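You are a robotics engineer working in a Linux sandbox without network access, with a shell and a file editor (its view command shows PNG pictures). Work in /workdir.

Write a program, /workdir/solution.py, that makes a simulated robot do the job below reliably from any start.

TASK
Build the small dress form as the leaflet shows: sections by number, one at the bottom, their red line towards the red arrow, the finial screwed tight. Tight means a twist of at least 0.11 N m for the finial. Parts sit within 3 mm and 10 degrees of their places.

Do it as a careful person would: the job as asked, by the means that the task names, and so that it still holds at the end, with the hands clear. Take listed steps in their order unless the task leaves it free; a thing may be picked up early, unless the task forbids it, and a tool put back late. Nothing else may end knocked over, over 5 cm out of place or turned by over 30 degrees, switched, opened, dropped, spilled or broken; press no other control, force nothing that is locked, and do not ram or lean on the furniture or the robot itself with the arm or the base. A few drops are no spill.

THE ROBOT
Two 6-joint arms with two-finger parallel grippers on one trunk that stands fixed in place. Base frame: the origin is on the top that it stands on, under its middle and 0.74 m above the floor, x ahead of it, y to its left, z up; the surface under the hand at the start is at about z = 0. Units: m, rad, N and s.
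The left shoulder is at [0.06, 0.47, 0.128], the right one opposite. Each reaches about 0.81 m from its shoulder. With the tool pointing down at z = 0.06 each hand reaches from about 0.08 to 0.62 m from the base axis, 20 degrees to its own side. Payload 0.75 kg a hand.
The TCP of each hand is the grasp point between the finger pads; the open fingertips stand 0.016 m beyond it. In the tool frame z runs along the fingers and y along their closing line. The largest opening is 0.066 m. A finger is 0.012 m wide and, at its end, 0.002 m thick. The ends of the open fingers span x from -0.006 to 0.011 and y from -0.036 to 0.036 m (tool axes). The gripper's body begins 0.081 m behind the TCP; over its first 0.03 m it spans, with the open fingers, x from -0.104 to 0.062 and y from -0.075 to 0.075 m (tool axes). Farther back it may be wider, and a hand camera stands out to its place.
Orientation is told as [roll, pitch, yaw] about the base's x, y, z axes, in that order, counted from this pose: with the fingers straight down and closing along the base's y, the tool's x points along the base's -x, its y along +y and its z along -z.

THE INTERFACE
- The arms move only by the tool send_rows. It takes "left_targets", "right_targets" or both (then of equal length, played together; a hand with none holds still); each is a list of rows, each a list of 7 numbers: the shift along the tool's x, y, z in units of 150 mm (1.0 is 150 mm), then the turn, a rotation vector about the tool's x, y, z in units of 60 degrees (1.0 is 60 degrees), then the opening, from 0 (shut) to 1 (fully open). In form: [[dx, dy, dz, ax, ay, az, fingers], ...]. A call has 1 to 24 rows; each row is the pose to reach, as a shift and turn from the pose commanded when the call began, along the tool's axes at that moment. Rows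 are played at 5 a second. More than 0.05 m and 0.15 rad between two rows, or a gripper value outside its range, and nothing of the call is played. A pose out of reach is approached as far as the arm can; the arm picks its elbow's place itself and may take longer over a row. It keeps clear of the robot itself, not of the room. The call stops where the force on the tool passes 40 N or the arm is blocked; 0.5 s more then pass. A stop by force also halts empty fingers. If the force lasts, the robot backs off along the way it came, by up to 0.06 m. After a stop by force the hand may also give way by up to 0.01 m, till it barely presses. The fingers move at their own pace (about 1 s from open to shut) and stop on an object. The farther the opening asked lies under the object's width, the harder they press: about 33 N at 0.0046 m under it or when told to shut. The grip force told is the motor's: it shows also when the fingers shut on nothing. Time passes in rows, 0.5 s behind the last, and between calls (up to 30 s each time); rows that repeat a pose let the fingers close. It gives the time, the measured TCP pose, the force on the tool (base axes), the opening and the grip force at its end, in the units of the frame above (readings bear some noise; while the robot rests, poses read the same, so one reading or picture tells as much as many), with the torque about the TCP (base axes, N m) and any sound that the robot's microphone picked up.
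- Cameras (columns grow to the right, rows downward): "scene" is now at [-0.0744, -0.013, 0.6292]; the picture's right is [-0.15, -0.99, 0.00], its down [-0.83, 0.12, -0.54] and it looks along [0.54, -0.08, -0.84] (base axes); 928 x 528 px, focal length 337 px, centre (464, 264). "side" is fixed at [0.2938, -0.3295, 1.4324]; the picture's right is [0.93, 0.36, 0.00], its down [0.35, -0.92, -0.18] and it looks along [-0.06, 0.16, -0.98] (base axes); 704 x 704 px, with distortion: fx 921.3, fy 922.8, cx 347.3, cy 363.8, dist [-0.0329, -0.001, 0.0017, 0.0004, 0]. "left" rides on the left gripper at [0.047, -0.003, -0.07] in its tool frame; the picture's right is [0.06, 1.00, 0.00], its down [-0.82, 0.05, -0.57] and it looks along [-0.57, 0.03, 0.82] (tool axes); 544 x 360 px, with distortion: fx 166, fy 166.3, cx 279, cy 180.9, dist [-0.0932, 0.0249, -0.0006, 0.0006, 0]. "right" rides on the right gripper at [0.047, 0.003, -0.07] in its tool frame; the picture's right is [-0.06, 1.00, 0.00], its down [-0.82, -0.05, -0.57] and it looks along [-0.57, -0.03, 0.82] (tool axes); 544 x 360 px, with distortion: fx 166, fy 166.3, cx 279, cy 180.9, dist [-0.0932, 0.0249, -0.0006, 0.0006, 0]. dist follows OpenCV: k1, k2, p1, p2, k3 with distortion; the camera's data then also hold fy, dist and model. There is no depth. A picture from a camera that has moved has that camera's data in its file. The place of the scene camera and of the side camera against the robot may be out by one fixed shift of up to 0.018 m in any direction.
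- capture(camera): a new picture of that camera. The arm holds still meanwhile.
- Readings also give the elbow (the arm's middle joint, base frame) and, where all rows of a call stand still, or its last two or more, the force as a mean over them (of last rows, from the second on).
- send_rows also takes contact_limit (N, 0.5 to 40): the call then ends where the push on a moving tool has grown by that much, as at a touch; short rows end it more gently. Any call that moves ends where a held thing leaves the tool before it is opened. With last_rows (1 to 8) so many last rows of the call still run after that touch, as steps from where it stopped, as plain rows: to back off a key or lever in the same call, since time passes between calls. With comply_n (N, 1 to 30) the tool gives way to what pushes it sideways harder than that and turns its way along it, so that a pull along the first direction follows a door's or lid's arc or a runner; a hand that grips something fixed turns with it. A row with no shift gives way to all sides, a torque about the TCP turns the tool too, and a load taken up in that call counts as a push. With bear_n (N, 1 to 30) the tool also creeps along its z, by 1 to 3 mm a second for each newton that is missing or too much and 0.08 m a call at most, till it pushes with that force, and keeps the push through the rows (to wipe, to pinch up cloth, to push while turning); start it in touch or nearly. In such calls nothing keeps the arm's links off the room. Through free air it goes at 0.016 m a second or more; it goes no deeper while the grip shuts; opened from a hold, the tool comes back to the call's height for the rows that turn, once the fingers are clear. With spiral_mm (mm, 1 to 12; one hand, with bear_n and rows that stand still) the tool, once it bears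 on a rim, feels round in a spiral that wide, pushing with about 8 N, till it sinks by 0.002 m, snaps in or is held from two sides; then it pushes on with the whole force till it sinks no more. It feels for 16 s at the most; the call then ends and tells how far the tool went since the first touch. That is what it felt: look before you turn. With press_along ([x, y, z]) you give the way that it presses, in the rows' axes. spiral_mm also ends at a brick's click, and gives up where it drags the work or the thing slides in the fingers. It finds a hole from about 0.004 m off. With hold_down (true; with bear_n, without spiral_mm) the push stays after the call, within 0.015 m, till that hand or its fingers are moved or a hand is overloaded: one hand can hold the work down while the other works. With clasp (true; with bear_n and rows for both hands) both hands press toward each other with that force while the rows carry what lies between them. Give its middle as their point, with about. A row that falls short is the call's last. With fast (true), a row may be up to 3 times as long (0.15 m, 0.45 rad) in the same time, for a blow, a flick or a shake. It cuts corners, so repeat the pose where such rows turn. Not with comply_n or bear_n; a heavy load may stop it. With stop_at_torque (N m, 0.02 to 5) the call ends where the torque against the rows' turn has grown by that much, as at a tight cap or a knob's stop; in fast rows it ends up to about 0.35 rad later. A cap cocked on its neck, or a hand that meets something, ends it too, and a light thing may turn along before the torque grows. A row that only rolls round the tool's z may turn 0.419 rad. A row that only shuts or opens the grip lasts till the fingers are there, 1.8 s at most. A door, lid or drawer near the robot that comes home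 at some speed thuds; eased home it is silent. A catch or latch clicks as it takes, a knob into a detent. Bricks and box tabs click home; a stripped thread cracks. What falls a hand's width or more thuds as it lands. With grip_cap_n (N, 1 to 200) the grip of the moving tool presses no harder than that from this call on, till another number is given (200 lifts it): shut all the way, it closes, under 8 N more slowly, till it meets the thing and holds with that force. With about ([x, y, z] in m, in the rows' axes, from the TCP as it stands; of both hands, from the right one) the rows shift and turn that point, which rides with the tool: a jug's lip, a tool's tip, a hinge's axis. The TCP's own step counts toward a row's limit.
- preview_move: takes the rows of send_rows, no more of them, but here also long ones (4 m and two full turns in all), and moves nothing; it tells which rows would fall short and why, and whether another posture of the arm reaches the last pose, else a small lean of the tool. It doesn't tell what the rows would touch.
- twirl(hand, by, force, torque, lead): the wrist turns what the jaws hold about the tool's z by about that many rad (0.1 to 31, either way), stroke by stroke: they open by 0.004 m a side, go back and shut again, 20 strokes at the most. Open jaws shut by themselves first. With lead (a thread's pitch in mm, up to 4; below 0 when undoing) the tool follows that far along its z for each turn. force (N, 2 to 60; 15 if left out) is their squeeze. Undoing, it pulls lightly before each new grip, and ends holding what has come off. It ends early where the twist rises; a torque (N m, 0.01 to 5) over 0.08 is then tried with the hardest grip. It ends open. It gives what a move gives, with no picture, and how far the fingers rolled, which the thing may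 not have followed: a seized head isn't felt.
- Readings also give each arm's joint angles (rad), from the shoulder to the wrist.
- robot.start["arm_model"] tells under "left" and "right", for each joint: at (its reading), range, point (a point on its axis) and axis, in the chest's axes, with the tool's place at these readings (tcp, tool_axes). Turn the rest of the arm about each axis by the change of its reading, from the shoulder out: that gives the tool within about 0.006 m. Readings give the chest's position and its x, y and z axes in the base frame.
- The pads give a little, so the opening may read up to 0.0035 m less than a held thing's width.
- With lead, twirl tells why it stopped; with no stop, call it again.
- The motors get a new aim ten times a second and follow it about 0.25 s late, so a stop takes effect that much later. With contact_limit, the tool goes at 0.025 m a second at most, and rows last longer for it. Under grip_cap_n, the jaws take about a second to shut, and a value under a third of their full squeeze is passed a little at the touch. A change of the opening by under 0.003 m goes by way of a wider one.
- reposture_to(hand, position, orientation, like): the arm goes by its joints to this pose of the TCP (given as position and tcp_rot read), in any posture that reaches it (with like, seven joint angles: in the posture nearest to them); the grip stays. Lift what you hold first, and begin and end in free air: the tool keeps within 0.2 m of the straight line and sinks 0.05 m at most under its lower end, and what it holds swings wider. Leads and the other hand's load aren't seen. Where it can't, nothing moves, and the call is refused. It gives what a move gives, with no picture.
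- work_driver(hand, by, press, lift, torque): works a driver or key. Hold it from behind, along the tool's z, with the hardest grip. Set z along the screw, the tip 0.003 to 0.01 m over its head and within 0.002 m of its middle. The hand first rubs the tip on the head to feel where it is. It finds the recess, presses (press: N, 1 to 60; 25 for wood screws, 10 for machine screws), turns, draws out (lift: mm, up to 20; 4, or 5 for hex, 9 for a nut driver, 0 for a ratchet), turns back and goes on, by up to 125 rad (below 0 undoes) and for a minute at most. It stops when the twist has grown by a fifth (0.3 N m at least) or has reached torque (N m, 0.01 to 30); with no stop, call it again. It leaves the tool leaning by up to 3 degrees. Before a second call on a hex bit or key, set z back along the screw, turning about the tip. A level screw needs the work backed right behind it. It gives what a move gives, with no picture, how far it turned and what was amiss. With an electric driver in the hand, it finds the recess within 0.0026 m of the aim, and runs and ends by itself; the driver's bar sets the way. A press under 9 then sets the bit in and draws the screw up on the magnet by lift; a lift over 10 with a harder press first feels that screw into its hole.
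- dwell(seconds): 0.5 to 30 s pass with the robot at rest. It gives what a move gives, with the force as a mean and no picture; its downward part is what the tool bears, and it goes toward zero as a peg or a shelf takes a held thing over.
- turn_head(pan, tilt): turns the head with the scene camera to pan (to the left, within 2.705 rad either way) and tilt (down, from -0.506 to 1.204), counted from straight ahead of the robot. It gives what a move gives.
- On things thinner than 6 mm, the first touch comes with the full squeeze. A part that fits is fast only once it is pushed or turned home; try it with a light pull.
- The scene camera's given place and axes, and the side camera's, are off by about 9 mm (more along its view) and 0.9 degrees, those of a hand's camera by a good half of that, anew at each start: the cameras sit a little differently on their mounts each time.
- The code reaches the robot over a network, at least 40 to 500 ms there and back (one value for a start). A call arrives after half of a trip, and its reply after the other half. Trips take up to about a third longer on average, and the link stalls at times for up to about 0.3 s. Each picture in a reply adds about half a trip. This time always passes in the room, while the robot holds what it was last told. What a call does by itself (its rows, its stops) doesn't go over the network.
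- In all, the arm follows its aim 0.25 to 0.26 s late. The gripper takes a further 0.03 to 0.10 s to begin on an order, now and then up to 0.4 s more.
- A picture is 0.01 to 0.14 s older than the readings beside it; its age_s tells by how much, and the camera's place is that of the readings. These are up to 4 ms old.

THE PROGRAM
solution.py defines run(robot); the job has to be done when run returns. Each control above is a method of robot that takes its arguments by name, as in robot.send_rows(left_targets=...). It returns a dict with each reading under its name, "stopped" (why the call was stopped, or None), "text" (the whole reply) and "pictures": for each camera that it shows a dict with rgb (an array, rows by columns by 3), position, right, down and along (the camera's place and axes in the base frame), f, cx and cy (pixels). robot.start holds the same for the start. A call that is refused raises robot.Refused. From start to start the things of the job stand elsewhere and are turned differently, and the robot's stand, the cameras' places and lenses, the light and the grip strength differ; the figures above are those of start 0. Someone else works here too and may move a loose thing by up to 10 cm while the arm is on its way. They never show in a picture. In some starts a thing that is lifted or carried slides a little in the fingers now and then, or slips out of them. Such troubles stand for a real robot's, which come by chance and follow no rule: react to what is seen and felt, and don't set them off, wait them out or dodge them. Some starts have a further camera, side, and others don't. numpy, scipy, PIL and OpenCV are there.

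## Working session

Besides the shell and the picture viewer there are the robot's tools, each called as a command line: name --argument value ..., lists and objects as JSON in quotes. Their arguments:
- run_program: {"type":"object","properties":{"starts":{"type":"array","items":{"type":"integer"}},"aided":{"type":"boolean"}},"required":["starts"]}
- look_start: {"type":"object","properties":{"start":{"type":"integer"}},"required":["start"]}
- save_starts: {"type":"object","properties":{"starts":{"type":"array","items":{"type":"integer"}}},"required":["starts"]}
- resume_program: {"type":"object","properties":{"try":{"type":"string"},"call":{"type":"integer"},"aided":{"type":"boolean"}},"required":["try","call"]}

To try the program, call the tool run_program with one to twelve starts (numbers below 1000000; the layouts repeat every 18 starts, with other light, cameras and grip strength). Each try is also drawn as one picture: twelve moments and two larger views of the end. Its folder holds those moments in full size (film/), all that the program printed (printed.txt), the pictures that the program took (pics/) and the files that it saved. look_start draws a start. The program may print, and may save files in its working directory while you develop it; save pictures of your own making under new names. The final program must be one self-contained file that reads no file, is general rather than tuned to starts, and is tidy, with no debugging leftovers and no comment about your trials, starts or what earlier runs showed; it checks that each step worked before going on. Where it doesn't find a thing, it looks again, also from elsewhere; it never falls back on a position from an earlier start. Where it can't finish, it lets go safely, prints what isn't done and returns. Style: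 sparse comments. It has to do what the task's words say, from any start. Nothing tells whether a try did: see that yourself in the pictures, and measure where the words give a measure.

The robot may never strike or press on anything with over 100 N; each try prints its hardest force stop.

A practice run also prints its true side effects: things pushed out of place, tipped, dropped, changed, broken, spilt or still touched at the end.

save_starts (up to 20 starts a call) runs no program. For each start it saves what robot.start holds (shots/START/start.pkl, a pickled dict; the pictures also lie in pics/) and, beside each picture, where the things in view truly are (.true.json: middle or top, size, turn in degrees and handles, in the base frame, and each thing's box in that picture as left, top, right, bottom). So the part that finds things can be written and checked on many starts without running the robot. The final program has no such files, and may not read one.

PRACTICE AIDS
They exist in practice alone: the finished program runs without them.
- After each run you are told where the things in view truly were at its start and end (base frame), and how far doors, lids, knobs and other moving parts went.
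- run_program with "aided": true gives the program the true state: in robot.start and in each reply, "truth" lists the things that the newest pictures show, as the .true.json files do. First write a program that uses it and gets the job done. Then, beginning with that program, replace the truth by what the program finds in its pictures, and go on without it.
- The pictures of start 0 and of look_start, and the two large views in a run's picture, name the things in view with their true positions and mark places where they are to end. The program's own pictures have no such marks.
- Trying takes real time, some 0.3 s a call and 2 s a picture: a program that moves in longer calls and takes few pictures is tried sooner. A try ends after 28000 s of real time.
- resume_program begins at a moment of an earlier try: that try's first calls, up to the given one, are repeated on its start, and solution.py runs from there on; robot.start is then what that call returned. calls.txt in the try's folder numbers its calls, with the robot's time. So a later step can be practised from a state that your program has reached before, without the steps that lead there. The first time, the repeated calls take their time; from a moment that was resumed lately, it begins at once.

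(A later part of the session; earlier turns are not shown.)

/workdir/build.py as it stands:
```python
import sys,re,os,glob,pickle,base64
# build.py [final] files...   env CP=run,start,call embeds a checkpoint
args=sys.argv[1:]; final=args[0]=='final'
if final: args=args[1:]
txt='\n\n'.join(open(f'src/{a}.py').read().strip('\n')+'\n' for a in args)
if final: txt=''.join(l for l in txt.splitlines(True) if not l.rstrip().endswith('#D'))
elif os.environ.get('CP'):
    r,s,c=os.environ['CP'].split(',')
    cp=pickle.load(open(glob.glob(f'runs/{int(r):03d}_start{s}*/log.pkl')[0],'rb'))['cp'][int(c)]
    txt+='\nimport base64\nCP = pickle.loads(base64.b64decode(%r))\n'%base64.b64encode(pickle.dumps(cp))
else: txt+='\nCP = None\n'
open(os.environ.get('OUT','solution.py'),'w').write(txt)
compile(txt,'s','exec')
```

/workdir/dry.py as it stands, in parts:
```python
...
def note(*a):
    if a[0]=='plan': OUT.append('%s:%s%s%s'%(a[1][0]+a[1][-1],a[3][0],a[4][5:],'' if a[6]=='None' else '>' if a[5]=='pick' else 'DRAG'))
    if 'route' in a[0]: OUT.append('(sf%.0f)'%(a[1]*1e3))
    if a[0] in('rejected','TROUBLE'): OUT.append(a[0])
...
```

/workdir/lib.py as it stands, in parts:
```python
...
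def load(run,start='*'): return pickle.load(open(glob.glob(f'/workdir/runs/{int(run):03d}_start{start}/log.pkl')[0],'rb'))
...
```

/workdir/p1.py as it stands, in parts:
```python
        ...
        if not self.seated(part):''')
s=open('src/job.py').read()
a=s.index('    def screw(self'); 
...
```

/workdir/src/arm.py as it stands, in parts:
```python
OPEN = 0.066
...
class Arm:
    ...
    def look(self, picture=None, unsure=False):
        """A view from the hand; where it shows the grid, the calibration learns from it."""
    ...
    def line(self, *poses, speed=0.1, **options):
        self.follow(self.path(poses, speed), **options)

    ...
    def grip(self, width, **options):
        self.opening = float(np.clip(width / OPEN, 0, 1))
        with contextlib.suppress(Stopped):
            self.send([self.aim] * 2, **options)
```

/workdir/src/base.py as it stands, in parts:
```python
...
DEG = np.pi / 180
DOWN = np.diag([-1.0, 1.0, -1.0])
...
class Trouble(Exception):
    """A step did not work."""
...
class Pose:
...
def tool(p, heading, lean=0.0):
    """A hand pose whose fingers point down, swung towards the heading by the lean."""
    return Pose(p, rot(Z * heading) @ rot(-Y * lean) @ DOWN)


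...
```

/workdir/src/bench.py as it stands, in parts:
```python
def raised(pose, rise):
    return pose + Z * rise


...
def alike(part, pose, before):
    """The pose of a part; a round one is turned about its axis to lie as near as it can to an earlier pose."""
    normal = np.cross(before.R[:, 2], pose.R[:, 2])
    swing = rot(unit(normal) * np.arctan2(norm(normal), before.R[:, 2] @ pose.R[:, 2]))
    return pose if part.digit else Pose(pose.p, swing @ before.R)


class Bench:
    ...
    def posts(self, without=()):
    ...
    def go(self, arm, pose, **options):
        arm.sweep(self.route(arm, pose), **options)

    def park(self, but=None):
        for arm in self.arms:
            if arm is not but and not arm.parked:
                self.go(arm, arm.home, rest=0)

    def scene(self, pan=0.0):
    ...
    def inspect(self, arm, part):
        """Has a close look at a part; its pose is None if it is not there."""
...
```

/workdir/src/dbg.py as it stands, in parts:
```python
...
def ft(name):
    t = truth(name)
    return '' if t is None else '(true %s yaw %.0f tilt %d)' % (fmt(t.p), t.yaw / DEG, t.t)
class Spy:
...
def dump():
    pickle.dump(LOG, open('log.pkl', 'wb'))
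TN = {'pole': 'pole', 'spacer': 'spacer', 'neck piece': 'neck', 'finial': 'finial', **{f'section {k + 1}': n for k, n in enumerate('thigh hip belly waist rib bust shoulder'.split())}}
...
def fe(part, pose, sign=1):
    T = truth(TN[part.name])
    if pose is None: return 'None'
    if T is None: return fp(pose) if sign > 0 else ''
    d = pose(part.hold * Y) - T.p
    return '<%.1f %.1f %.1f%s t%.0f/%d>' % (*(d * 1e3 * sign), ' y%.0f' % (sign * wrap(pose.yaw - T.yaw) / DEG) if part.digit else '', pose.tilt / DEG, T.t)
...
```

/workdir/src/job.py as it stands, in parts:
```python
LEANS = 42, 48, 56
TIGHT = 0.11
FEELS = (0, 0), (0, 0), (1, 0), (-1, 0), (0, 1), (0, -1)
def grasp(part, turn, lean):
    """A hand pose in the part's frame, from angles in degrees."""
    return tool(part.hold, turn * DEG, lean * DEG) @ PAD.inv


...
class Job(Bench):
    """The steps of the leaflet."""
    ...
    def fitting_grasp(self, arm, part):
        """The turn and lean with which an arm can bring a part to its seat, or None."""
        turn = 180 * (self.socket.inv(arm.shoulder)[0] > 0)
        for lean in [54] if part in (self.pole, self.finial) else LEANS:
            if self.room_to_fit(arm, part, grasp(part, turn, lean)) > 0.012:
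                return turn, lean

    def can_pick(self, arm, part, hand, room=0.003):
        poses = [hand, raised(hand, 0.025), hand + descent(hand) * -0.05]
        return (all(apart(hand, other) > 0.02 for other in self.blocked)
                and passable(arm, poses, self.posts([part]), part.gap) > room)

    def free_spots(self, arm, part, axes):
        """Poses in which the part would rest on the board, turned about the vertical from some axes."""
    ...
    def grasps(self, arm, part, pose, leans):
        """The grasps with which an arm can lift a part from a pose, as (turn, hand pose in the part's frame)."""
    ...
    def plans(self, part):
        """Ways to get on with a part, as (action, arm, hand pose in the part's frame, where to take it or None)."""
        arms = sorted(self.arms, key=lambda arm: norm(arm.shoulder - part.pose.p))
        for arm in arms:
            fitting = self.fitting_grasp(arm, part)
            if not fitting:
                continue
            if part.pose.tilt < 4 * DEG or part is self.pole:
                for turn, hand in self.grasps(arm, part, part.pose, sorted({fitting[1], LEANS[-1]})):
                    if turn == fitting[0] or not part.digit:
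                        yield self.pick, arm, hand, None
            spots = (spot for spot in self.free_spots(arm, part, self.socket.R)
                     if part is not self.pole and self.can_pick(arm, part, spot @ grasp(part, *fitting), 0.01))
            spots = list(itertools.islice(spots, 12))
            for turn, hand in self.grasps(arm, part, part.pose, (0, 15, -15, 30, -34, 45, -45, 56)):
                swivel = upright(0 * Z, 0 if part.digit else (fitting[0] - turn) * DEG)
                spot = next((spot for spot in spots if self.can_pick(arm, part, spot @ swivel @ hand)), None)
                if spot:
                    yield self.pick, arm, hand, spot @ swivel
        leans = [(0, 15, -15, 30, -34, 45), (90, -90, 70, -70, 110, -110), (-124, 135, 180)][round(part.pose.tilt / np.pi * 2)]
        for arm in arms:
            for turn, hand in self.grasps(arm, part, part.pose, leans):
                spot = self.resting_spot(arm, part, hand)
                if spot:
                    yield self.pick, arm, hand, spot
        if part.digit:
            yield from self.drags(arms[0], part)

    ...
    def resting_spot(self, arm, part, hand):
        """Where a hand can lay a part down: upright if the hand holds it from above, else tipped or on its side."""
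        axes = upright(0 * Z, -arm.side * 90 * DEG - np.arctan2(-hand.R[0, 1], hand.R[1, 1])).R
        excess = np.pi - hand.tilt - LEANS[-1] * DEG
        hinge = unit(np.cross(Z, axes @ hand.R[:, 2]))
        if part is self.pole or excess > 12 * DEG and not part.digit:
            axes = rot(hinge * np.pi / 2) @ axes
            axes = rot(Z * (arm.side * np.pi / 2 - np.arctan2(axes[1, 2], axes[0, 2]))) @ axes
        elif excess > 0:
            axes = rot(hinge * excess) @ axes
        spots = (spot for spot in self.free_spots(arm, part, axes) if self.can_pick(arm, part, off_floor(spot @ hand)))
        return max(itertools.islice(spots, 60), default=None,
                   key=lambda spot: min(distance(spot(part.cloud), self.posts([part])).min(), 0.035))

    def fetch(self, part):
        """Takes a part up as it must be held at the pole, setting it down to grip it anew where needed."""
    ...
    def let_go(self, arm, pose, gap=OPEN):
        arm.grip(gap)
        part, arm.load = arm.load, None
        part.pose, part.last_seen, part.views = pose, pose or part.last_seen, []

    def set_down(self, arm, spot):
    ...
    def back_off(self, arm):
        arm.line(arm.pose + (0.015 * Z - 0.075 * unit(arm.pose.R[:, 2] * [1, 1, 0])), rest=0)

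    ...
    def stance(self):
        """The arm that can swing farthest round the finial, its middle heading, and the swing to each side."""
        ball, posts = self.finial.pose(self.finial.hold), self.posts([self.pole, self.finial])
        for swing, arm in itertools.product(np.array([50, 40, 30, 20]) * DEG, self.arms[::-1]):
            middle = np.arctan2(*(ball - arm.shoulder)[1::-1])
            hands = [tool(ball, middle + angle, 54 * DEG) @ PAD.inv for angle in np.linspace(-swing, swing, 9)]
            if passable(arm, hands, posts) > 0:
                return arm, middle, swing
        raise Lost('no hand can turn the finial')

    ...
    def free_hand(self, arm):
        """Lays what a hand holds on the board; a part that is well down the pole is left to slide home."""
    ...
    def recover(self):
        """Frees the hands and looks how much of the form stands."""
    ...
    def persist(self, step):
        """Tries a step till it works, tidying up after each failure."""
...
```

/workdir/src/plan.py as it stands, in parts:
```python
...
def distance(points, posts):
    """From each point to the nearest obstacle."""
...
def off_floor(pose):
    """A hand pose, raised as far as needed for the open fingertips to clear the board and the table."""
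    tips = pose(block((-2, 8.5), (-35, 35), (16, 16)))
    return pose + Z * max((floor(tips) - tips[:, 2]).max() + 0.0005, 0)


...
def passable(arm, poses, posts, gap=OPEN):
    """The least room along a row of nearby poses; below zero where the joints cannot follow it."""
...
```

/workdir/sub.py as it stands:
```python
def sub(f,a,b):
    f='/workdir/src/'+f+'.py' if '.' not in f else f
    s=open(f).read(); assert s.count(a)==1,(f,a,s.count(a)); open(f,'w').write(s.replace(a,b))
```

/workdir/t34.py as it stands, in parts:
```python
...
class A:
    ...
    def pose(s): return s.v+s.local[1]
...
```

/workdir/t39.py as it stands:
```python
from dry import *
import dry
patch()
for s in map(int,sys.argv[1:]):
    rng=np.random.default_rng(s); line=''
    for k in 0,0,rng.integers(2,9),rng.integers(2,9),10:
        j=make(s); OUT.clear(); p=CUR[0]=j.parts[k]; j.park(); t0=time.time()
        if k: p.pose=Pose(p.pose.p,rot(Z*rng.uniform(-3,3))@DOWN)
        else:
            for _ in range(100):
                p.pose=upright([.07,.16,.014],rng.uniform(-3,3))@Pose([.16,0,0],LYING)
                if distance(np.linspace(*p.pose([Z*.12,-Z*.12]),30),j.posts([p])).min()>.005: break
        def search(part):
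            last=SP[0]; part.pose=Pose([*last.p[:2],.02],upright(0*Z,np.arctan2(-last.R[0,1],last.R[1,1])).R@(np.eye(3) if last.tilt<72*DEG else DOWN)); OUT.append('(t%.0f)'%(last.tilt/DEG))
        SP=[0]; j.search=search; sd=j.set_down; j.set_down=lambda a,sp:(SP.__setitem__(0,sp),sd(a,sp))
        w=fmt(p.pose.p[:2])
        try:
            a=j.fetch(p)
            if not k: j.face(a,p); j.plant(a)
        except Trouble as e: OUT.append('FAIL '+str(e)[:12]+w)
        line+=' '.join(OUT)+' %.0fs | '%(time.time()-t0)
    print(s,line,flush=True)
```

```bash
cd /workdir && python3 - <<'E'
from sub import sub
sub('job',"(-124, 135, 180)]","(UNDERHAND, 180, -160)]")
sub('job',"LEANS = 42, 48, 56\n","LEANS, POLE_LEAN, UNDERHAND = (42, 48, 56), 54, -124\n")
sub('job',"for lean in [54] if part","for lean in [POLE_LEAN] if part")
s=open('src/job.py').read().replace("54 * DEG","POLE_LEAN * DEG"); open('src/job.py','w').write(s)
sub('job',"""        leans = [(0, 15, -15, 30, -34, 45), (90, -90, 70, -70, 110, -110), (UNDERHAND, 180, -160)][round(part.pose.tilt / np.pi * 2)]
""","""        leans = ((0, 15, -15, 30, -34, 45) if part.pose.tilt < 0.8 else
                 (90, -90, 70, -70, 110, -110) if part.pose.tilt < 2.4 else (UNDERHAND, 180, -160))
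""")
sub('job','''        """Where a hand can lay a part down: upright if the hand holds it from above, else tipped or on its side."""''',
'''        """Where a hand can lay a part down, as nearly upright as its hold allows, and ready for the next grasp."""''')
sub('job',"""        if part is self.pole or excess > 12 * DEG and not part.digit:
""","""        next_leans = [POLE_LEAN] * (part is self.pole)
        if excess > 90 * DEG:
            axes, next_leans = axes @ DOWN, [UNDERHAND]
        elif part is self.pole or excess > 12 * DEG and not part.digit:
""")
sub('job',"""if self.can_pick(arm, part, off_floor(spot @ hand)))
""","""if self.can_pick(arm, part, off_floor(spot @ hand))
                 and all(any(self.grasps(arm, part, spot, [lean])) for lean in next_leans))
""")
E
export OMP_NUM_THREADS=1; timeout 570 python3 t39.py 0 2 3 4 5 >o1 2>&1 &  timeout 570 python3 t39.py 7 8 9 11 > o2 2>&1; wait; cat o1 o2
```

```text
0 pe:r54 1s | pe:l54 0s | s6:l180> s6:l124> (t68) s6:l42 5s | s5:r124> (t68) s5:r42 2s | fl:r124> fl:r34> fl:r54 6s | 
2 pe:l90> pe:l54 4s | pe:l54 0s | s6:l124> (t68) s6:l42 3s | s2:l124> (t68) s2:l42 2s | fl:r124> fl:r45> fl:r54 4s | 
3 pe:l54 0s | pe:l54 0s | s6:l124> (t68) s6:l42 2s | s1:r180> s1:r124> (t68) s1:r42 5s | fl:r124> fl:r45> fl:r54 5s | 
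4 pe:l90> pe:l54 6s | FAIL no hand can [-28.0 286.5] 2s | s6:l124> (t68) s6:l42 4s | s7:r124> (t68) s7:r42 3s | fl:r124> fl:r45> fl:r54 7s | 
5 pe:r54 1s | pe:l54 0s | s5:r124> (t68) s5:r42 3s | s6:l180> s6:l124> (t68) s6:l42 8s | fl:r124> fl:r45> fl:r54 6s | 
7 FAIL no hand can [-46.2 270.0] 1s | pe:r54 0s | s7:r124> (t68) s7:r42 2s | FAIL no hand can [-115.0 -316.5] 1s | fl:r124> fl:r45> fl:r54 5s | 
8 pe:l54 0s | pe:l54 0s | s6:l180> s6:l124> (t68) s6:l42 6s | s3:r180> s3:r124> (t68) s3:r42 5s | fl:r124> fl:r45> fl:r54 3s | 
9 pe:l90> pe:l54 4s | pe:l54 0s | s3:r124> (t68) s3:r42 2s | s7:r124> (t68) s7:r42 2s | fl:r124> fl:r45> fl:r54 3s | 
11 pe:l54 0s | pe:l90> pe:l54 4s | s1:r180> s1:r124> (t68) s1:r42 5s | s1:r124> (t68) s1:r42 3s | fl:r124> fl:r34> fl:r54 3s | 
```

```bash
cd /workdir && cat > src/x10.py <<'E'
ONCE = {}
def fault(job, where, arm, part):
    f = ONCE.pop(part.name, None)
    if f: f(job, arm, part)
def drop_pole(job, arm, part):
    arm.line(arm.pose + np.r_[RNG.uniform(-0.012, 0.012, 2), -0.03, RNG.uniform(-0.08, 0.08, 2), 0])
    arm.grip(OPEN); job.back_off(arm); arm.grip(0)
    raise Trouble('FAULT dropped')
def lay_pole(job, arm, part):
    raise Trouble('FAULT lay')
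def flip(job, arm, part):
    spot = max(itertools.islice(job.free_spots(arm, part, job.socket.R), 300), key=lambda s: distance(s.p[None], job.posts()).min())
    for h in RNG.permutation(12) * 30:
        P = tool(spot.p + 0.05 * Z, h * DEG, -(112 - (180 - arm.in_hand.tilt / DEG)) * DEG)
        for up in (0, 0.02, 0.04):
            if passable(arm, [raised(P, up)], job.posts()) > 0.01: break
        else: continue
        job.go(arm, raised(P, up)); break
    job.let_go(arm, None); arm.line(raised(arm.pose, 0.03))
def trial(robot):
    global RNG
    job = Job(Spy(robot)); job.persist(job.begin)
    seed = int(abs(robot.start['left_position'][0]) * 1e4); RNG = np.random.default_rng(seed)
    mode = seed % 3; note('MODE', mode)
    if mode < 2: ONCE['pole'] = [drop_pole, lay_pole][mode]
    else:
        s = RNG.uniform(0.02, 0.038); job.pole.hold[2] += s
        def slide(job, arm, part):
            part.hold[2] -= s; arm.line(raised(arm.pose, -s)); arm.in_hand = arm.in_hand @ Pose(Z * s); note('FAULT slide', s)
        ONCE['pole'] = slide
    try: job.persist(job.advance); note('RESULT pole', ft('pole'))
    except Trouble as t: note('RESULT pole', t); return
    for part in job.parts[8], job.parts[RNG.integers(2, 8)], job.finial:
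        try:
            arm = job.persist(lambda: job.fetch(part))
            if part.digit: flip(job, arm, part)
            else:
                arm.in_hand = arm.in_hand @ Pose(R=DOWN)
                job.set_down(arm, job.resting_spot(arm, part, arm.in_hand.inv))
                def wrong(arm, part):
                    before = part.pose; Job.inspect(job, arm, part); part.pose = alike(part, part.pose @ Pose(R=DOWN), before)
                action, arm, hand, spot = next(job.plans(part))
                job.go(arm, raised(part.pose @ hand, 0.05)); wrong(arm, part); action(arm, part, hand, spot)
            job.park(); job.scene()
            note('FLIPPED', part.name, ft(TN[part.name]))
            part.may_be_upturned = True
            arm = job.persist(lambda: job.fetch(part))
            arm.look(); note('RESULT', part.name, fe(part, arm.held))
            job.free_hand(arm)
        except Trouble as t:
            note('RESULT', part.name, t); job.recover()
def run(robot):
    import traceback
    try: trial(robot)
    except Exception: traceback.print_exc(file=__import__('sys').stdout)
    finally: dump(); print(' ' * 2500 + '.')
E
python3 build.py base dbg arm kit see plan bench job x10; python3 - <<'E'
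import pickle
for s in range(100,125): print(s,int(abs(pickle.load(open(f'/workdir/shots/{s}/start.pkl','rb'))['left_position'][0])*1e4)%3,end='; ')
E
```

```text
100 2; 101 1; 102 2; 103 1; 104 1; 105 0; 106 0; 107 2; 108 2; 109 0; 110 1; 111 0; 112 2; 113 1; 114 1; 115 2; 116 0; 117 0; 118 0; 119 0; 120 1; 121 1; 122 0; 123 1; 124 1; 
```

run_program --starts '[100,101,102,103,105,106,107,109,110]' --aided true

```text
start 100: the program ran to its end; ended at 690 s after 293 calls; force stops 0; side effects: none; picture: runs/042_start100/film.png
truly, at the start (base frame, m): wooden spacer middle [0.389, -0.416, 0.015], turned 4.0 degrees; thigh section middle [0.487, -0.288, 0.017], turned -136.0 degrees; hip section middle [0.234, 0.183, 0.02], turned -166.0 degrees; belly section middle [0.393, -0.163, 0.02], turned 18.0 degrees; waist section middle [0.434, 0.324, 0.02], turned 46.0 degrees; rib section middle [0.267, -0.259, 0.02], turned -7.0 degrees; bust section middle [0.261, 0.346, 0.02], turned -10.0 degrees; shoulder section middle [0.262, -0.105, 0.02], turned -80.0 degrees; neck piece middle [0.223, 0.416, 0.018], turned 166.0 degrees; square pole middle [0.402, 0.21, 0.133], turned -90.0 degrees; finial middle [0.341, -0.326, 0.025], turned -7.0 degrees; form foot middle [0.282, 0.05, 0.026], turned -90.0 degrees; dress form kit board middle [0.332, 0.05, 0.022], turned -90.0 degrees; dress form leaflet middle [0.605, 0.077, 0.133], turned -89.0 degrees
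truly, at the end (base frame, m): wooden spacer middle [0.389, -0.416, 0.015], turned 4.0 degrees; thigh section middle [0.488, -0.288, 0.017], turned -135.0 degrees; hip section middle [0.234, 0.183, 0.02], turned -166.0 degrees; belly section middle [0.359, -0.098, 0.02], turned -91.0 degrees; waist section middle [0.434, 0.324, 0.02], turned 46.0 degrees; rib section middle [0.267, -0.259, 0.02], turned -7.0 degrees; bust section middle [0.261, 0.346, 0.02], turned -10.0 degrees; shoulder section middle [0.27, -0.097, 0.02], turned -90.0 degrees; neck piece middle [0.223, 0.416, 0.018], turned 166.0 degrees; square pole middle [0.282, 0.05, 0.143], turned -89.0 degrees; finial middle [0.333, -0.19, 0.025], turned -180.0 degrees; form foot middle [0.282, 0.05, 0.026], turned -90.0 degrees; dress form kit board middle [0.332, 0.05, 0.022], turned -90.0 degrees; dress form leaflet middle [0.605, 0.077, 0.133], turned -89.0 degrees
                                                                                                                                                                                                                                                                                                                                                                                                                                                                                                                                                                                                                                                                                                                                                                                                                                                                                                                                                                                                                                                                                                                                                                                                                                                                                                                                                                                                                                                                                                              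                                                                                                                                                                                                                                                                                                                                                                                                                                                                                                                                                                                                                                                                                                                                                                                                                                                                                                                                                                                                                                                                                    .

start 101: the program ran to its end; ended at 626 s after 252 calls; force stops 0; side effects: none; picture: runs/042_start101/film.png
truly, at the start (base frame, m): wooden spacer middle [0.548, -0.35, 0.02], turned 58.0 degrees; thigh section middle [0.406, -0.226, 0.02], turned -76.0 degrees; hip section middle [0.161, 0.134, 0.016], turned 127.0 degrees; belly section middle [0.421, -0.083, 0.02], turned 170.0 degrees; waist section middle [0.345, 0.371, 0.02], turned -96.0 degrees; rib section middle [0.196, -0.271, 0.02], turned 4.0 degrees; bust section middle [0.233, 0.349, 0.02], turned 167.0 degrees; shoulder section middle [0.198, -0.123, 0.02], turned 155.0 degrees; neck piece middle [0.464, 0.325, 0.018], turned 115.0 degrees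; square pole middle [0.402, 0.16, 0.133], turned -90.0 degrees; finial middle [0.344, -0.37, 0.025], turned -18.0 degrees; form foot middle [0.282, 0.0, 0.026], turned -90.0 degrees; dress form kit board middle [0.332, 0.0, 0.022], turned -90.0 degrees; dress form leaflet middle [0.618, 0.029, 0.133], turned -86.0 degrees
truly, at the end (base frame, m): wooden spacer middle [0.548, -0.35, 0.02], turned 58.0 degrees; thigh section middle [0.406, -0.226, 0.02], turned -76.0 degrees; hip section middle [0.161, 0.134, 0.016], turned 127.0 degrees; belly section middle [0.421, -0.083, 0.02], turned 170.0 degrees; waist section middle [0.345, 0.371, 0.02], turned -96.0 degrees; rib section middle [0.197, -0.271, 0.02], turned 4.0 degrees; bust section middle [0.269, 0.15, 0.02], turned -90.0 degrees; shoulder section middle [0.273, -0.149, 0.02], turned -91.0 degrees; neck piece middle [0.464, 0.325, 0.018], turned 115.0 degrees; square pole middle [0.282, 0.0, 0.143], turned -90.0 degrees; finial middle [0.303, -0.238, 0.025], turned -103.0 degrees; form foot middle [0.282, 0.0, 0.026], turned -90.0 degrees; dress form kit board middle [0.332, 0.0, 0.022], turned -90.0 degrees; dress form leaflet middle [0.618, 0.029, 0.133], turned -86.0 degrees
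                                                                                                                                                                                                                                                                                                                                                                                                                                                                                                                                                                                                                                                                                                                                                                                                                                                                                                                                                                                                                                                                                                                                                                                                                                                                                                                                                                                                                                                                                                                                                                                                                                                                                                                                                                                                                                                                                                                                                                                                                                                                                                                                                                                                                                                                                                                                                                                                                                                                                                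                                                                                                  .

start 102: the program ran to its end; ended at 537 s after 249 calls; force stops 0; side effects: none; picture: runs/042_start102/film.png
truly, at the start (base frame, m): wooden spacer middle [0.326, -0.491, 0.02], turned -1.0 degrees; thigh section middle [0.379, -0.266, 0.02], turned -50.0 degrees; hip section middle [0.327, 0.149, 0.02], turned 117.0 degrees; belly section middle [0.365, -0.142, 0.02], turned -89.0 degrees; waist section middle [0.378, 0.35, 0.02], turned 159.0 degrees; rib section middle [0.198, -0.332, 0.02], turned 16.0 degrees; bust section middle [0.21, 0.334, 0.02], turned 112.0 degrees; shoulder section middle [0.249, -0.207, 0.02], turned 95.0 degrees; neck piece middle [0.23, 0.158, 0.018], turned -137.0 degrees; square pole middle [0.402, 0.16, 0.133], turned -90.0 degrees; finial middle [0.491, -0.363, 0.014], turned 92.0 degrees; form foot middle [0.282, 0.0, 0.026], turned -90.0 degrees; dress form kit board middle [0.332, 0.0, 0.022], turned -90.0 degrees; dress form leaflet middle [0.604, -0.063, 0.133], turned -85.0 degrees
truly, at the end (base frame, m): wooden spacer middle [0.326, -0.491, 0.02], turned -1.0 degrees; thigh section middle [0.305, -0.27, 0.02], turned -91.0 degrees; hip section middle [0.327, 0.149, 0.02], turned 117.0 degrees; belly section middle [0.366, -0.142, 0.02], turned -88.0 degrees; waist section middle [0.378, 0.35, 0.02], turned 159.0 degrees; rib section middle [0.198, -0.332, 0.02], turned 16.0 degrees; bust section middle [0.21, 0.334, 0.02], turned 112.0 degrees; shoulder section middle [0.271, -0.15, 0.02], turned -90.0 degrees; neck piece middle [0.23, 0.158, 0.018], turned -137.0 degrees; square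 pole middle [0.282, 0.0, 0.143], turned -90.0 degrees; finial middle [0.392, -0.24, 0.025], turned -44.0 degrees; dress form kit board middle [0.332, 0.0, 0.022], turned -90.0 degrees; dress form leaflet middle [0.604, -0.063, 0.133], turned -85.0 degrees; form foot middle [0.282, 0.0, 0.026], turned -90.0 degrees
                                                                                                                                                                                                                                                                                                                                                                                                                                                                                                                                                                                                                                                                                                                                                                                                                                                                                                                                                                                                                                                                                                                                                                                                                                                                                                                                                                                                                                                                                                                                                                                                                                                                                                                                                                                                                                                                                                                                                                                                                                                                                                                                                                   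                                                                                                                                                                                                                                                                                                                                                                                                                               .

start 103: the program ran to its end; ended at 153 s after 57 calls; force stops 0; side effects: none; picture: runs/042_start103/film.png
truly, at the start (base frame, m): wooden spacer middle [0.469, -0.13, 0.029], turned 74.0 degrees; thigh section middle [0.338, -0.255, 0.02], turned 73.0 degrees; hip section middle [0.248, 0.194, 0.02], turned -147.0 degrees; belly section middle [0.362, -0.15, 0.02], turned 74.0 degrees; waist section middle [0.46, 0.349, 0.02], turned -26.0 degrees; rib section middle [0.198, -0.36, 0.02], turned 127.0 degrees; bust section middle [0.307, 0.304, 0.02], turned -150.0 degrees; shoulder section middle [0.217, -0.18, 0.02], turned 51.0 degrees; neck piece middle [0.208, 0.365, 0.018], turned 171.0 degrees; square pole middle [0.402, 0.16, 0.133], turned -90.0 degrees; finial middle [0.466, -0.396, 0.025], turned -142.0 degrees; form foot middle [0.282, 0.0, 0.026], turned -90.0 degrees; dress form kit board middle [0.332, 0.0, 0.022], turned -90.0 degrees; dress form leaflet middle [0.615, 0.031, 0.133], turned -88.0 degrees
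truly, at the end (base frame, m): wooden spacer middle [0.469, -0.13, 0.029], turned 74.0 degrees; thigh section middle [0.338, -0.255, 0.02], turned 73.0 degrees; hip section middle [0.248, 0.194, 0.02], turned -147.0 degrees; belly section middle [0.362, -0.15, 0.02], turned 74.0 degrees; waist section middle [0.46, 0.349, 0.02], turned -26.0 degrees; rib section middle [0.198, -0.36, 0.02], turned 127.0 degrees; bust section middle [0.307, 0.304, 0.02], turned -150.0 degrees; shoulder section middle [0.217, -0.18, 0.02], turned 51.0 degrees; neck piece middle [0.208, 0.365, 0.018], turned 171.0 degrees; square pole middle [0.27, 0.119, 0.014], turned -3.0 degrees; finial middle [0.466, -0.396, 0.025], turned -142.0 degrees; dress form kit board middle [0.332, 0.0, 0.022], turned -90.0 degrees; form foot middle [0.282, 0.0, 0.026], turned -90.0 degrees; dress form leaflet middle [0.615, 0.031, 0.133], turned -88.0 degrees
                                                                                                                                                                                                                                                                                                                                                                                                                                                                                                                                                                                                                                                                                                                                                                                                                                                                                                                                                                                                                                                                                                                                                                                                                                                                                                                                                                                                                                                                                                                     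                                                                                                                                                                                                                                                                                                                                                                                                                                                                                                                                                                                                                                                                                                                                                                                                                                                                                                                                                                                                                                                                             .

start 105: the program ran to its end; ended at 630 s after 266 calls; force stops 0; side effects: none; picture: runs/042_start105/film.png
truly, at the start (base frame, m): wooden spacer middle [0.25, -0.558, 0.02], turned 175.0 degrees; thigh section middle [0.477, -0.313, 0.019], turned 10.0 degrees; hip section middle [0.332, 0.143, 0.02], turned 178.0 degrees; belly section middle [0.442, -0.148, 0.02], turned -103.0 degrees; waist section middle [0.46, 0.225, 0.02], turned -43.0 degrees; rib section middle [0.292, -0.393, 0.02], turned 126.0 degrees; bust section middle [0.301, 0.277, 0.02], turned -163.0 degrees; shoulder section middle [0.266, -0.244, 0.02], turned -7.0 degrees; neck piece middle [0.154, 0.233, 0.009], turned 25.0 degrees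; square pole middle [0.402, 0.11, 0.133], turned -90.0 degrees; finial middle [0.416, -0.44, 0.025], turned -94.0 degrees; form foot middle [0.282, -0.05, 0.026], turned -90.0 degrees; dress form kit board middle [0.332, -0.05, 0.022], turned -90.0 degrees; dress form leaflet middle [0.601, -0.045, 0.133], turned -92.0 degrees
truly, at the end (base frame, m): wooden spacer middle [0.25, -0.558, 0.02], turned 175.0 degrees; thigh section middle [0.477, -0.313, 0.019], turned 10.0 degrees; hip section middle [0.275, 0.1, 0.02], turned -90.0 degrees; belly section middle [0.442, -0.148, 0.02], turned -103.0 degrees; waist section middle [0.46, 0.225, 0.02], turned -43.0 degrees; rib section middle [0.292, -0.393, 0.02], turned 126.0 degrees; bust section middle [0.301, 0.277, 0.02], turned -163.0 degrees; shoulder section middle [0.271, -0.201, 0.02], turned -90.0 degrees; neck piece middle [0.154, 0.233, 0.009], turned 25.0 degrees; square pole middle [0.282, -0.05, 0.143], turned -90.0 degrees; finial middle [0.362, -0.198, 0.025], turned 90.0 degrees; dress form kit board middle [0.332, -0.05, 0.022], turned -90.0 degrees; form foot middle [0.282, -0.05, 0.026], turned -90.0 degrees; dress form leaflet middle [0.602, -0.045, 0.133], turned -92.0 degrees
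                                                                                                                                                                                                                                                                                                                                                                                                                                                                                                                                                                                                                                                                                                                                                                                                                                                                                                                                                                                                                                                                                                                                                                                                                                                                                                                                                                                                                                                                                                                                                                                                                                                                                                                                                                                                                                                                                                                                                                                                                                                                                                                                                                                                                                                                                                                                                                                                                                                                                                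                                                                                                  .

start 106: the program ran to its end; ended at 188 s after 74 calls; force stops 0; side effects: none; picture: runs/042_start106/film.png
truly, at the start (base frame, m): wooden spacer middle [0.269, -0.39, 0.029], turned 38.0 degrees; thigh section middle [0.421, -0.294, 0.02], turned -103.0 degrees; hip section middle [0.239, 0.194, 0.02], turned 60.0 degrees; belly section middle [0.359, -0.122, 0.02], turned -98.0 degrees; waist section middle [0.406, 0.277, 0.02], turned -91.0 degrees; rib section middle [0.179, -0.354, 0.02], turned 24.0 degrees; bust section middle [0.185, 0.309, 0.02], turned 172.0 degrees; shoulder section middle [0.239, -0.16, 0.02], turned -53.0 degrees; neck piece middle [0.431, 0.346, 0.014], turned 154.0 degrees; square pole middle [0.352, 0.16, 0.133], turned -90.0 degrees; finial middle [0.315, -0.527, 0.016], turned 13.0 degrees; dress form kit board middle [0.282, 0.0, 0.022], turned -90.0 degrees; form foot middle [0.232, 0.0, 0.026], turned -90.0 degrees; dress form leaflet middle [0.55, -0.001, 0.133], turned -91.0 degrees
truly, at the end (base frame, m): wooden spacer middle [0.279, -0.402, 0.029], turned 35.0 degrees; thigh section middle [0.437, -0.316, 0.02], turned -106.0 degrees; hip section middle [0.284, 0.182, 0.02], turned 56.0 degrees; belly section middle [0.385, -0.14, 0.02], turned -102.0 degrees; waist section middle [0.455, 0.256, 0.02], turned -94.0 degrees; rib section middle [0.191, -0.361, 0.02], turned 20.0 degrees; bust section middle [0.237, 0.3, 0.02], turned 168.0 degrees; shoulder section middle [0.263, -0.171, 0.02], turned -56.0 degrees; neck piece middle [0.485, 0.324, 0.014], turned 165.0 degrees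; square pole middle [0.366, 0.195, 0.014], turned -126.0 degrees; finial middle [0.315, -0.527, 0.016], turned 13.0 degrees
                                                                                                                                                                                                                                                                                                                                                                                                                                                                                                                                                                                                                                                                                                                                                                                                                                                                                                                                                                                                                                                                                                                                                                                                                                                                                                                                                                                                                                                                                                                                                                                                                                                                                                                                                                                                                                                                                                                                                                                                                                                                                                                                                                                                                                                                                                                                                                   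                                                                                                                                                                                                                               .

start 107: the program ran to its end; ended at 588 s after 222 calls; force stops 0; side effects: none; picture: runs/042_start107/film.png
truly, at the start (base frame, m): wooden spacer middle [0.17, -0.377, 0.029], turned -90.0 degrees; thigh section middle [0.299, -0.224, 0.02], turned -17.0 degrees; hip section middle [0.24, 0.14, 0.02], turned 148.0 degrees; belly section middle [0.368, -0.089, 0.02], turned 129.0 degrees; waist section middle [0.26, 0.245, 0.02], turned 169.0 degrees; rib section middle [0.155, -0.297, 0.02], turned -51.0 degrees; bust section middle [0.145, 0.273, 0.02], turned -37.0 degrees; shoulder section middle [0.13, -0.147, 0.018], turned -44.0 degrees; neck piece middle [0.115, 0.103, 0.009], turned 179.0 degrees; square pole middle [0.352, 0.16, 0.133], turned -90.0 degrees; finial middle [0.362, -0.347, 0.025], turned 108.0 degrees; dress form kit board middle [0.282, 0.0, 0.022], turned -90.0 degrees; form foot middle [0.232, 0.0, 0.026], turned -90.0 degrees; dress form leaflet middle [0.567, -0.006, 0.133], turned -86.0 degrees
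truly, at the end (base frame, m): wooden spacer middle [0.17, -0.377, 0.029], turned -90.0 degrees; thigh section middle [0.299, -0.224, 0.02], turned -17.0 degrees; hip section middle [0.24, 0.14, 0.02], turned 148.0 degrees; belly section middle [0.368, -0.089, 0.02], turned 129.0 degrees; waist section middle [0.26, 0.246, 0.02], turned 169.0 degrees; rib section middle [0.188, -0.271, 0.02], turned -71.0 degrees; bust section middle [0.145, 0.273, 0.02], turned -37.0 degrees; shoulder section middle [0.192, -0.149, 0.02], turned -91.0 degrees; neck piece middle [0.115, 0.103, 0.009], turned 179.0 degrees; square pole middle [0.232, 0.0, 0.143], turned -90.0 degrees; finial middle [0.282, -0.119, 0.025], turned 124.0 degrees; dress form kit board middle [0.282, 0.0, 0.022], turned -90.0 degrees; form foot middle [0.232, 0.0, 0.026], turned -90.0 degrees; dress form leaflet middle [0.567, -0.006, 0.133], turned -86.0 degrees
                                                                                                                                                                                                                                                                                                                                                                                                                                                                                                                                                                                                                                                                                                                                                                                                                                                                                                                                                                                                                                                                                                                                                                                                                                                                                                                                                                                                                                                                                                                  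                                                                                                                                                                                                                                                                                                                                                                                                                                                                                                                                                                                                                                                                                                                                                                                                                                                                                                                                                                                                                                                                                .

start 109: the program ran to its end; ended at 619 s after 260 calls; force stops 0; side effects: none; picture: runs/042_start109/film.png
truly, at the start (base frame, m): wooden spacer middle [0.449, -0.227, 0.015], turned 92.0 degrees; thigh section middle [0.297, -0.266, 0.02], turned 78.0 degrees; hip section middle [0.242, 0.19, 0.02], turned -36.0 degrees; belly section middle [0.301, -0.154, 0.02], turned -121.0 degrees; waist section middle [0.322, 0.302, 0.02], turned 179.0 degrees; rib section middle [0.138, -0.234, 0.019], turned -145.0 degrees; bust section middle [0.136, 0.314, 0.019], turned 145.0 degrees; shoulder section middle [0.163, -0.117, 0.02], turned 139.0 degrees; neck piece middle [0.264, 0.357, 0.018], turned -175.0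 degrees; square pole middle [0.352, 0.21, 0.133], turned -90.0 degrees; finial middle [0.373, -0.379, 0.025], turned -52.0 degrees; dress form kit board middle [0.282, 0.05, 0.022], turned -90.0 degrees; form foot middle [0.232, 0.05, 0.026], turned -90.0 degrees; dress form leaflet middle [0.565, 0.159, 0.133], turned -92.0 degrees
truly, at the end (base frame, m): wooden spacer middle [0.449, -0.227, 0.015], turned 92.0 degrees; thigh section middle [0.297, -0.266, 0.02], turned 78.0 degrees; hip section middle [0.242, 0.19, 0.02], turned -36.0 degrees; belly section middle [0.302, -0.154, 0.02], turned -121.0 degrees; waist section middle [0.313, 0.29, 0.02], turned -90.0 degrees; rib section middle [0.138, -0.234, 0.019], turned -145.0 degrees; bust section middle [0.136, 0.314, 0.019], turned 145.0 degrees; shoulder section middle [0.221, -0.101, 0.02], turned -90.0 degrees; neck piece middle [0.264, 0.357, 0.018], turned -175.0 degrees; square pole middle [0.232, 0.05, 0.143], turned 90.0 degrees; finial middle [0.342, -0.07, 0.025], turned 146.0 degrees; dress form kit board middle [0.282, 0.05, 0.022], turned -90.0 degrees; form foot middle [0.232, 0.05, 0.026], turned -90.0 degrees; dress form leaflet middle [0.565, 0.159, 0.133], turned -92.0 degrees
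                                                                                                                                                                                                                                                                                                                                                                                                                                                                                                                                                                                                                                                                                                                                                                                                                                                                                                                                                                                                                                                                                                                                                                                                                                                                                                                                                                                                                                                                                                                                                                                                                                                                                                                                                                                                                                                                                                                                                                                                                                                                                                                                                                                                                                                                                                                                                                                                                                                                                                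                                                                                                  .

start 110: the program ran to its end; ended at 642 s after 295 calls; force stops 0; side effects: none; picture: runs/042_start110/film.png
truly, at the start (base frame, m): wooden spacer middle [0.455, -0.17, 0.029], turned -73.0 degrees; thigh section middle [0.325, -0.284, 0.02], turned 101.0 degrees; hip section middle [0.292, 0.159, 0.02], turned -56.0 degrees; belly section middle [0.344, -0.133, 0.02], turned -59.0 degrees; waist section middle [0.323, 0.303, 0.02], turned -1.0 degrees; rib section middle [0.225, -0.299, 0.02], turned 14.0 degrees; bust section middle [0.165, 0.272, 0.016], turned -179.0 degrees; shoulder section middle [0.201, -0.133, 0.02], turned 168.0 degrees; neck piece middle [0.258, 0.273, 0.018], turned -90.0 degrees; square pole middle [0.402, 0.16, 0.133], turned -90.0 degrees; finial middle [0.503, -0.323, 0.013], turned 88.0 degrees; form foot middle [0.282, 0.0, 0.026], turned -90.0 degrees; dress form kit board middle [0.332, 0.0, 0.022], turned -90.0 degrees; dress form leaflet middle [0.6, 0.028, 0.133], turned -86.0 degrees
truly, at the end (base frame, m): wooden spacer middle [0.455, -0.17, 0.029], turned -73.0 degrees; thigh section middle [0.325, -0.284, 0.02], turned 101.0 degrees; hip section middle [0.292, 0.159, 0.02], turned -56.0 degrees; belly section middle [0.362, -0.118, 0.02], turned -90.0 degrees; waist section middle [0.323, 0.303, 0.02], turned -1.0 degrees; rib section middle [0.225, -0.299, 0.02], turned 14.0 degrees; bust section middle [0.165, 0.272, 0.016], turned -179.0 degrees; shoulder section middle [0.241, -0.15, 0.02], turned -90.0 degrees; neck piece middle [0.258, 0.273, 0.018], turned -90.0 degrees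; square pole middle [0.282, 0.0, 0.143], turned -90.0 degrees; finial middle [0.393, -0.211, 0.025], turned 162.0 degrees; dress form kit board middle [0.332, 0.0, 0.022], turned -90.0 degrees; form foot middle [0.282, 0.0, 0.026], turned -90.0 degrees; dress form leaflet middle [0.6, 0.028, 0.133], turned -86.0 degrees
                                                                                                                                                                                                                                                                                                                                                                                                                                                                                                                                                                                                                                                                                                                                                                                                                                                                                                                                                                                                                                                                                                                                                                                                                                                                                                                                                                                                                                                                                                                                                                                                                                                                                                                                                                                                                                                                                                                                                                                                                                                                                                                                                             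                                                                                                                                                                                                                                                                                                                                                                                                                                     .
```

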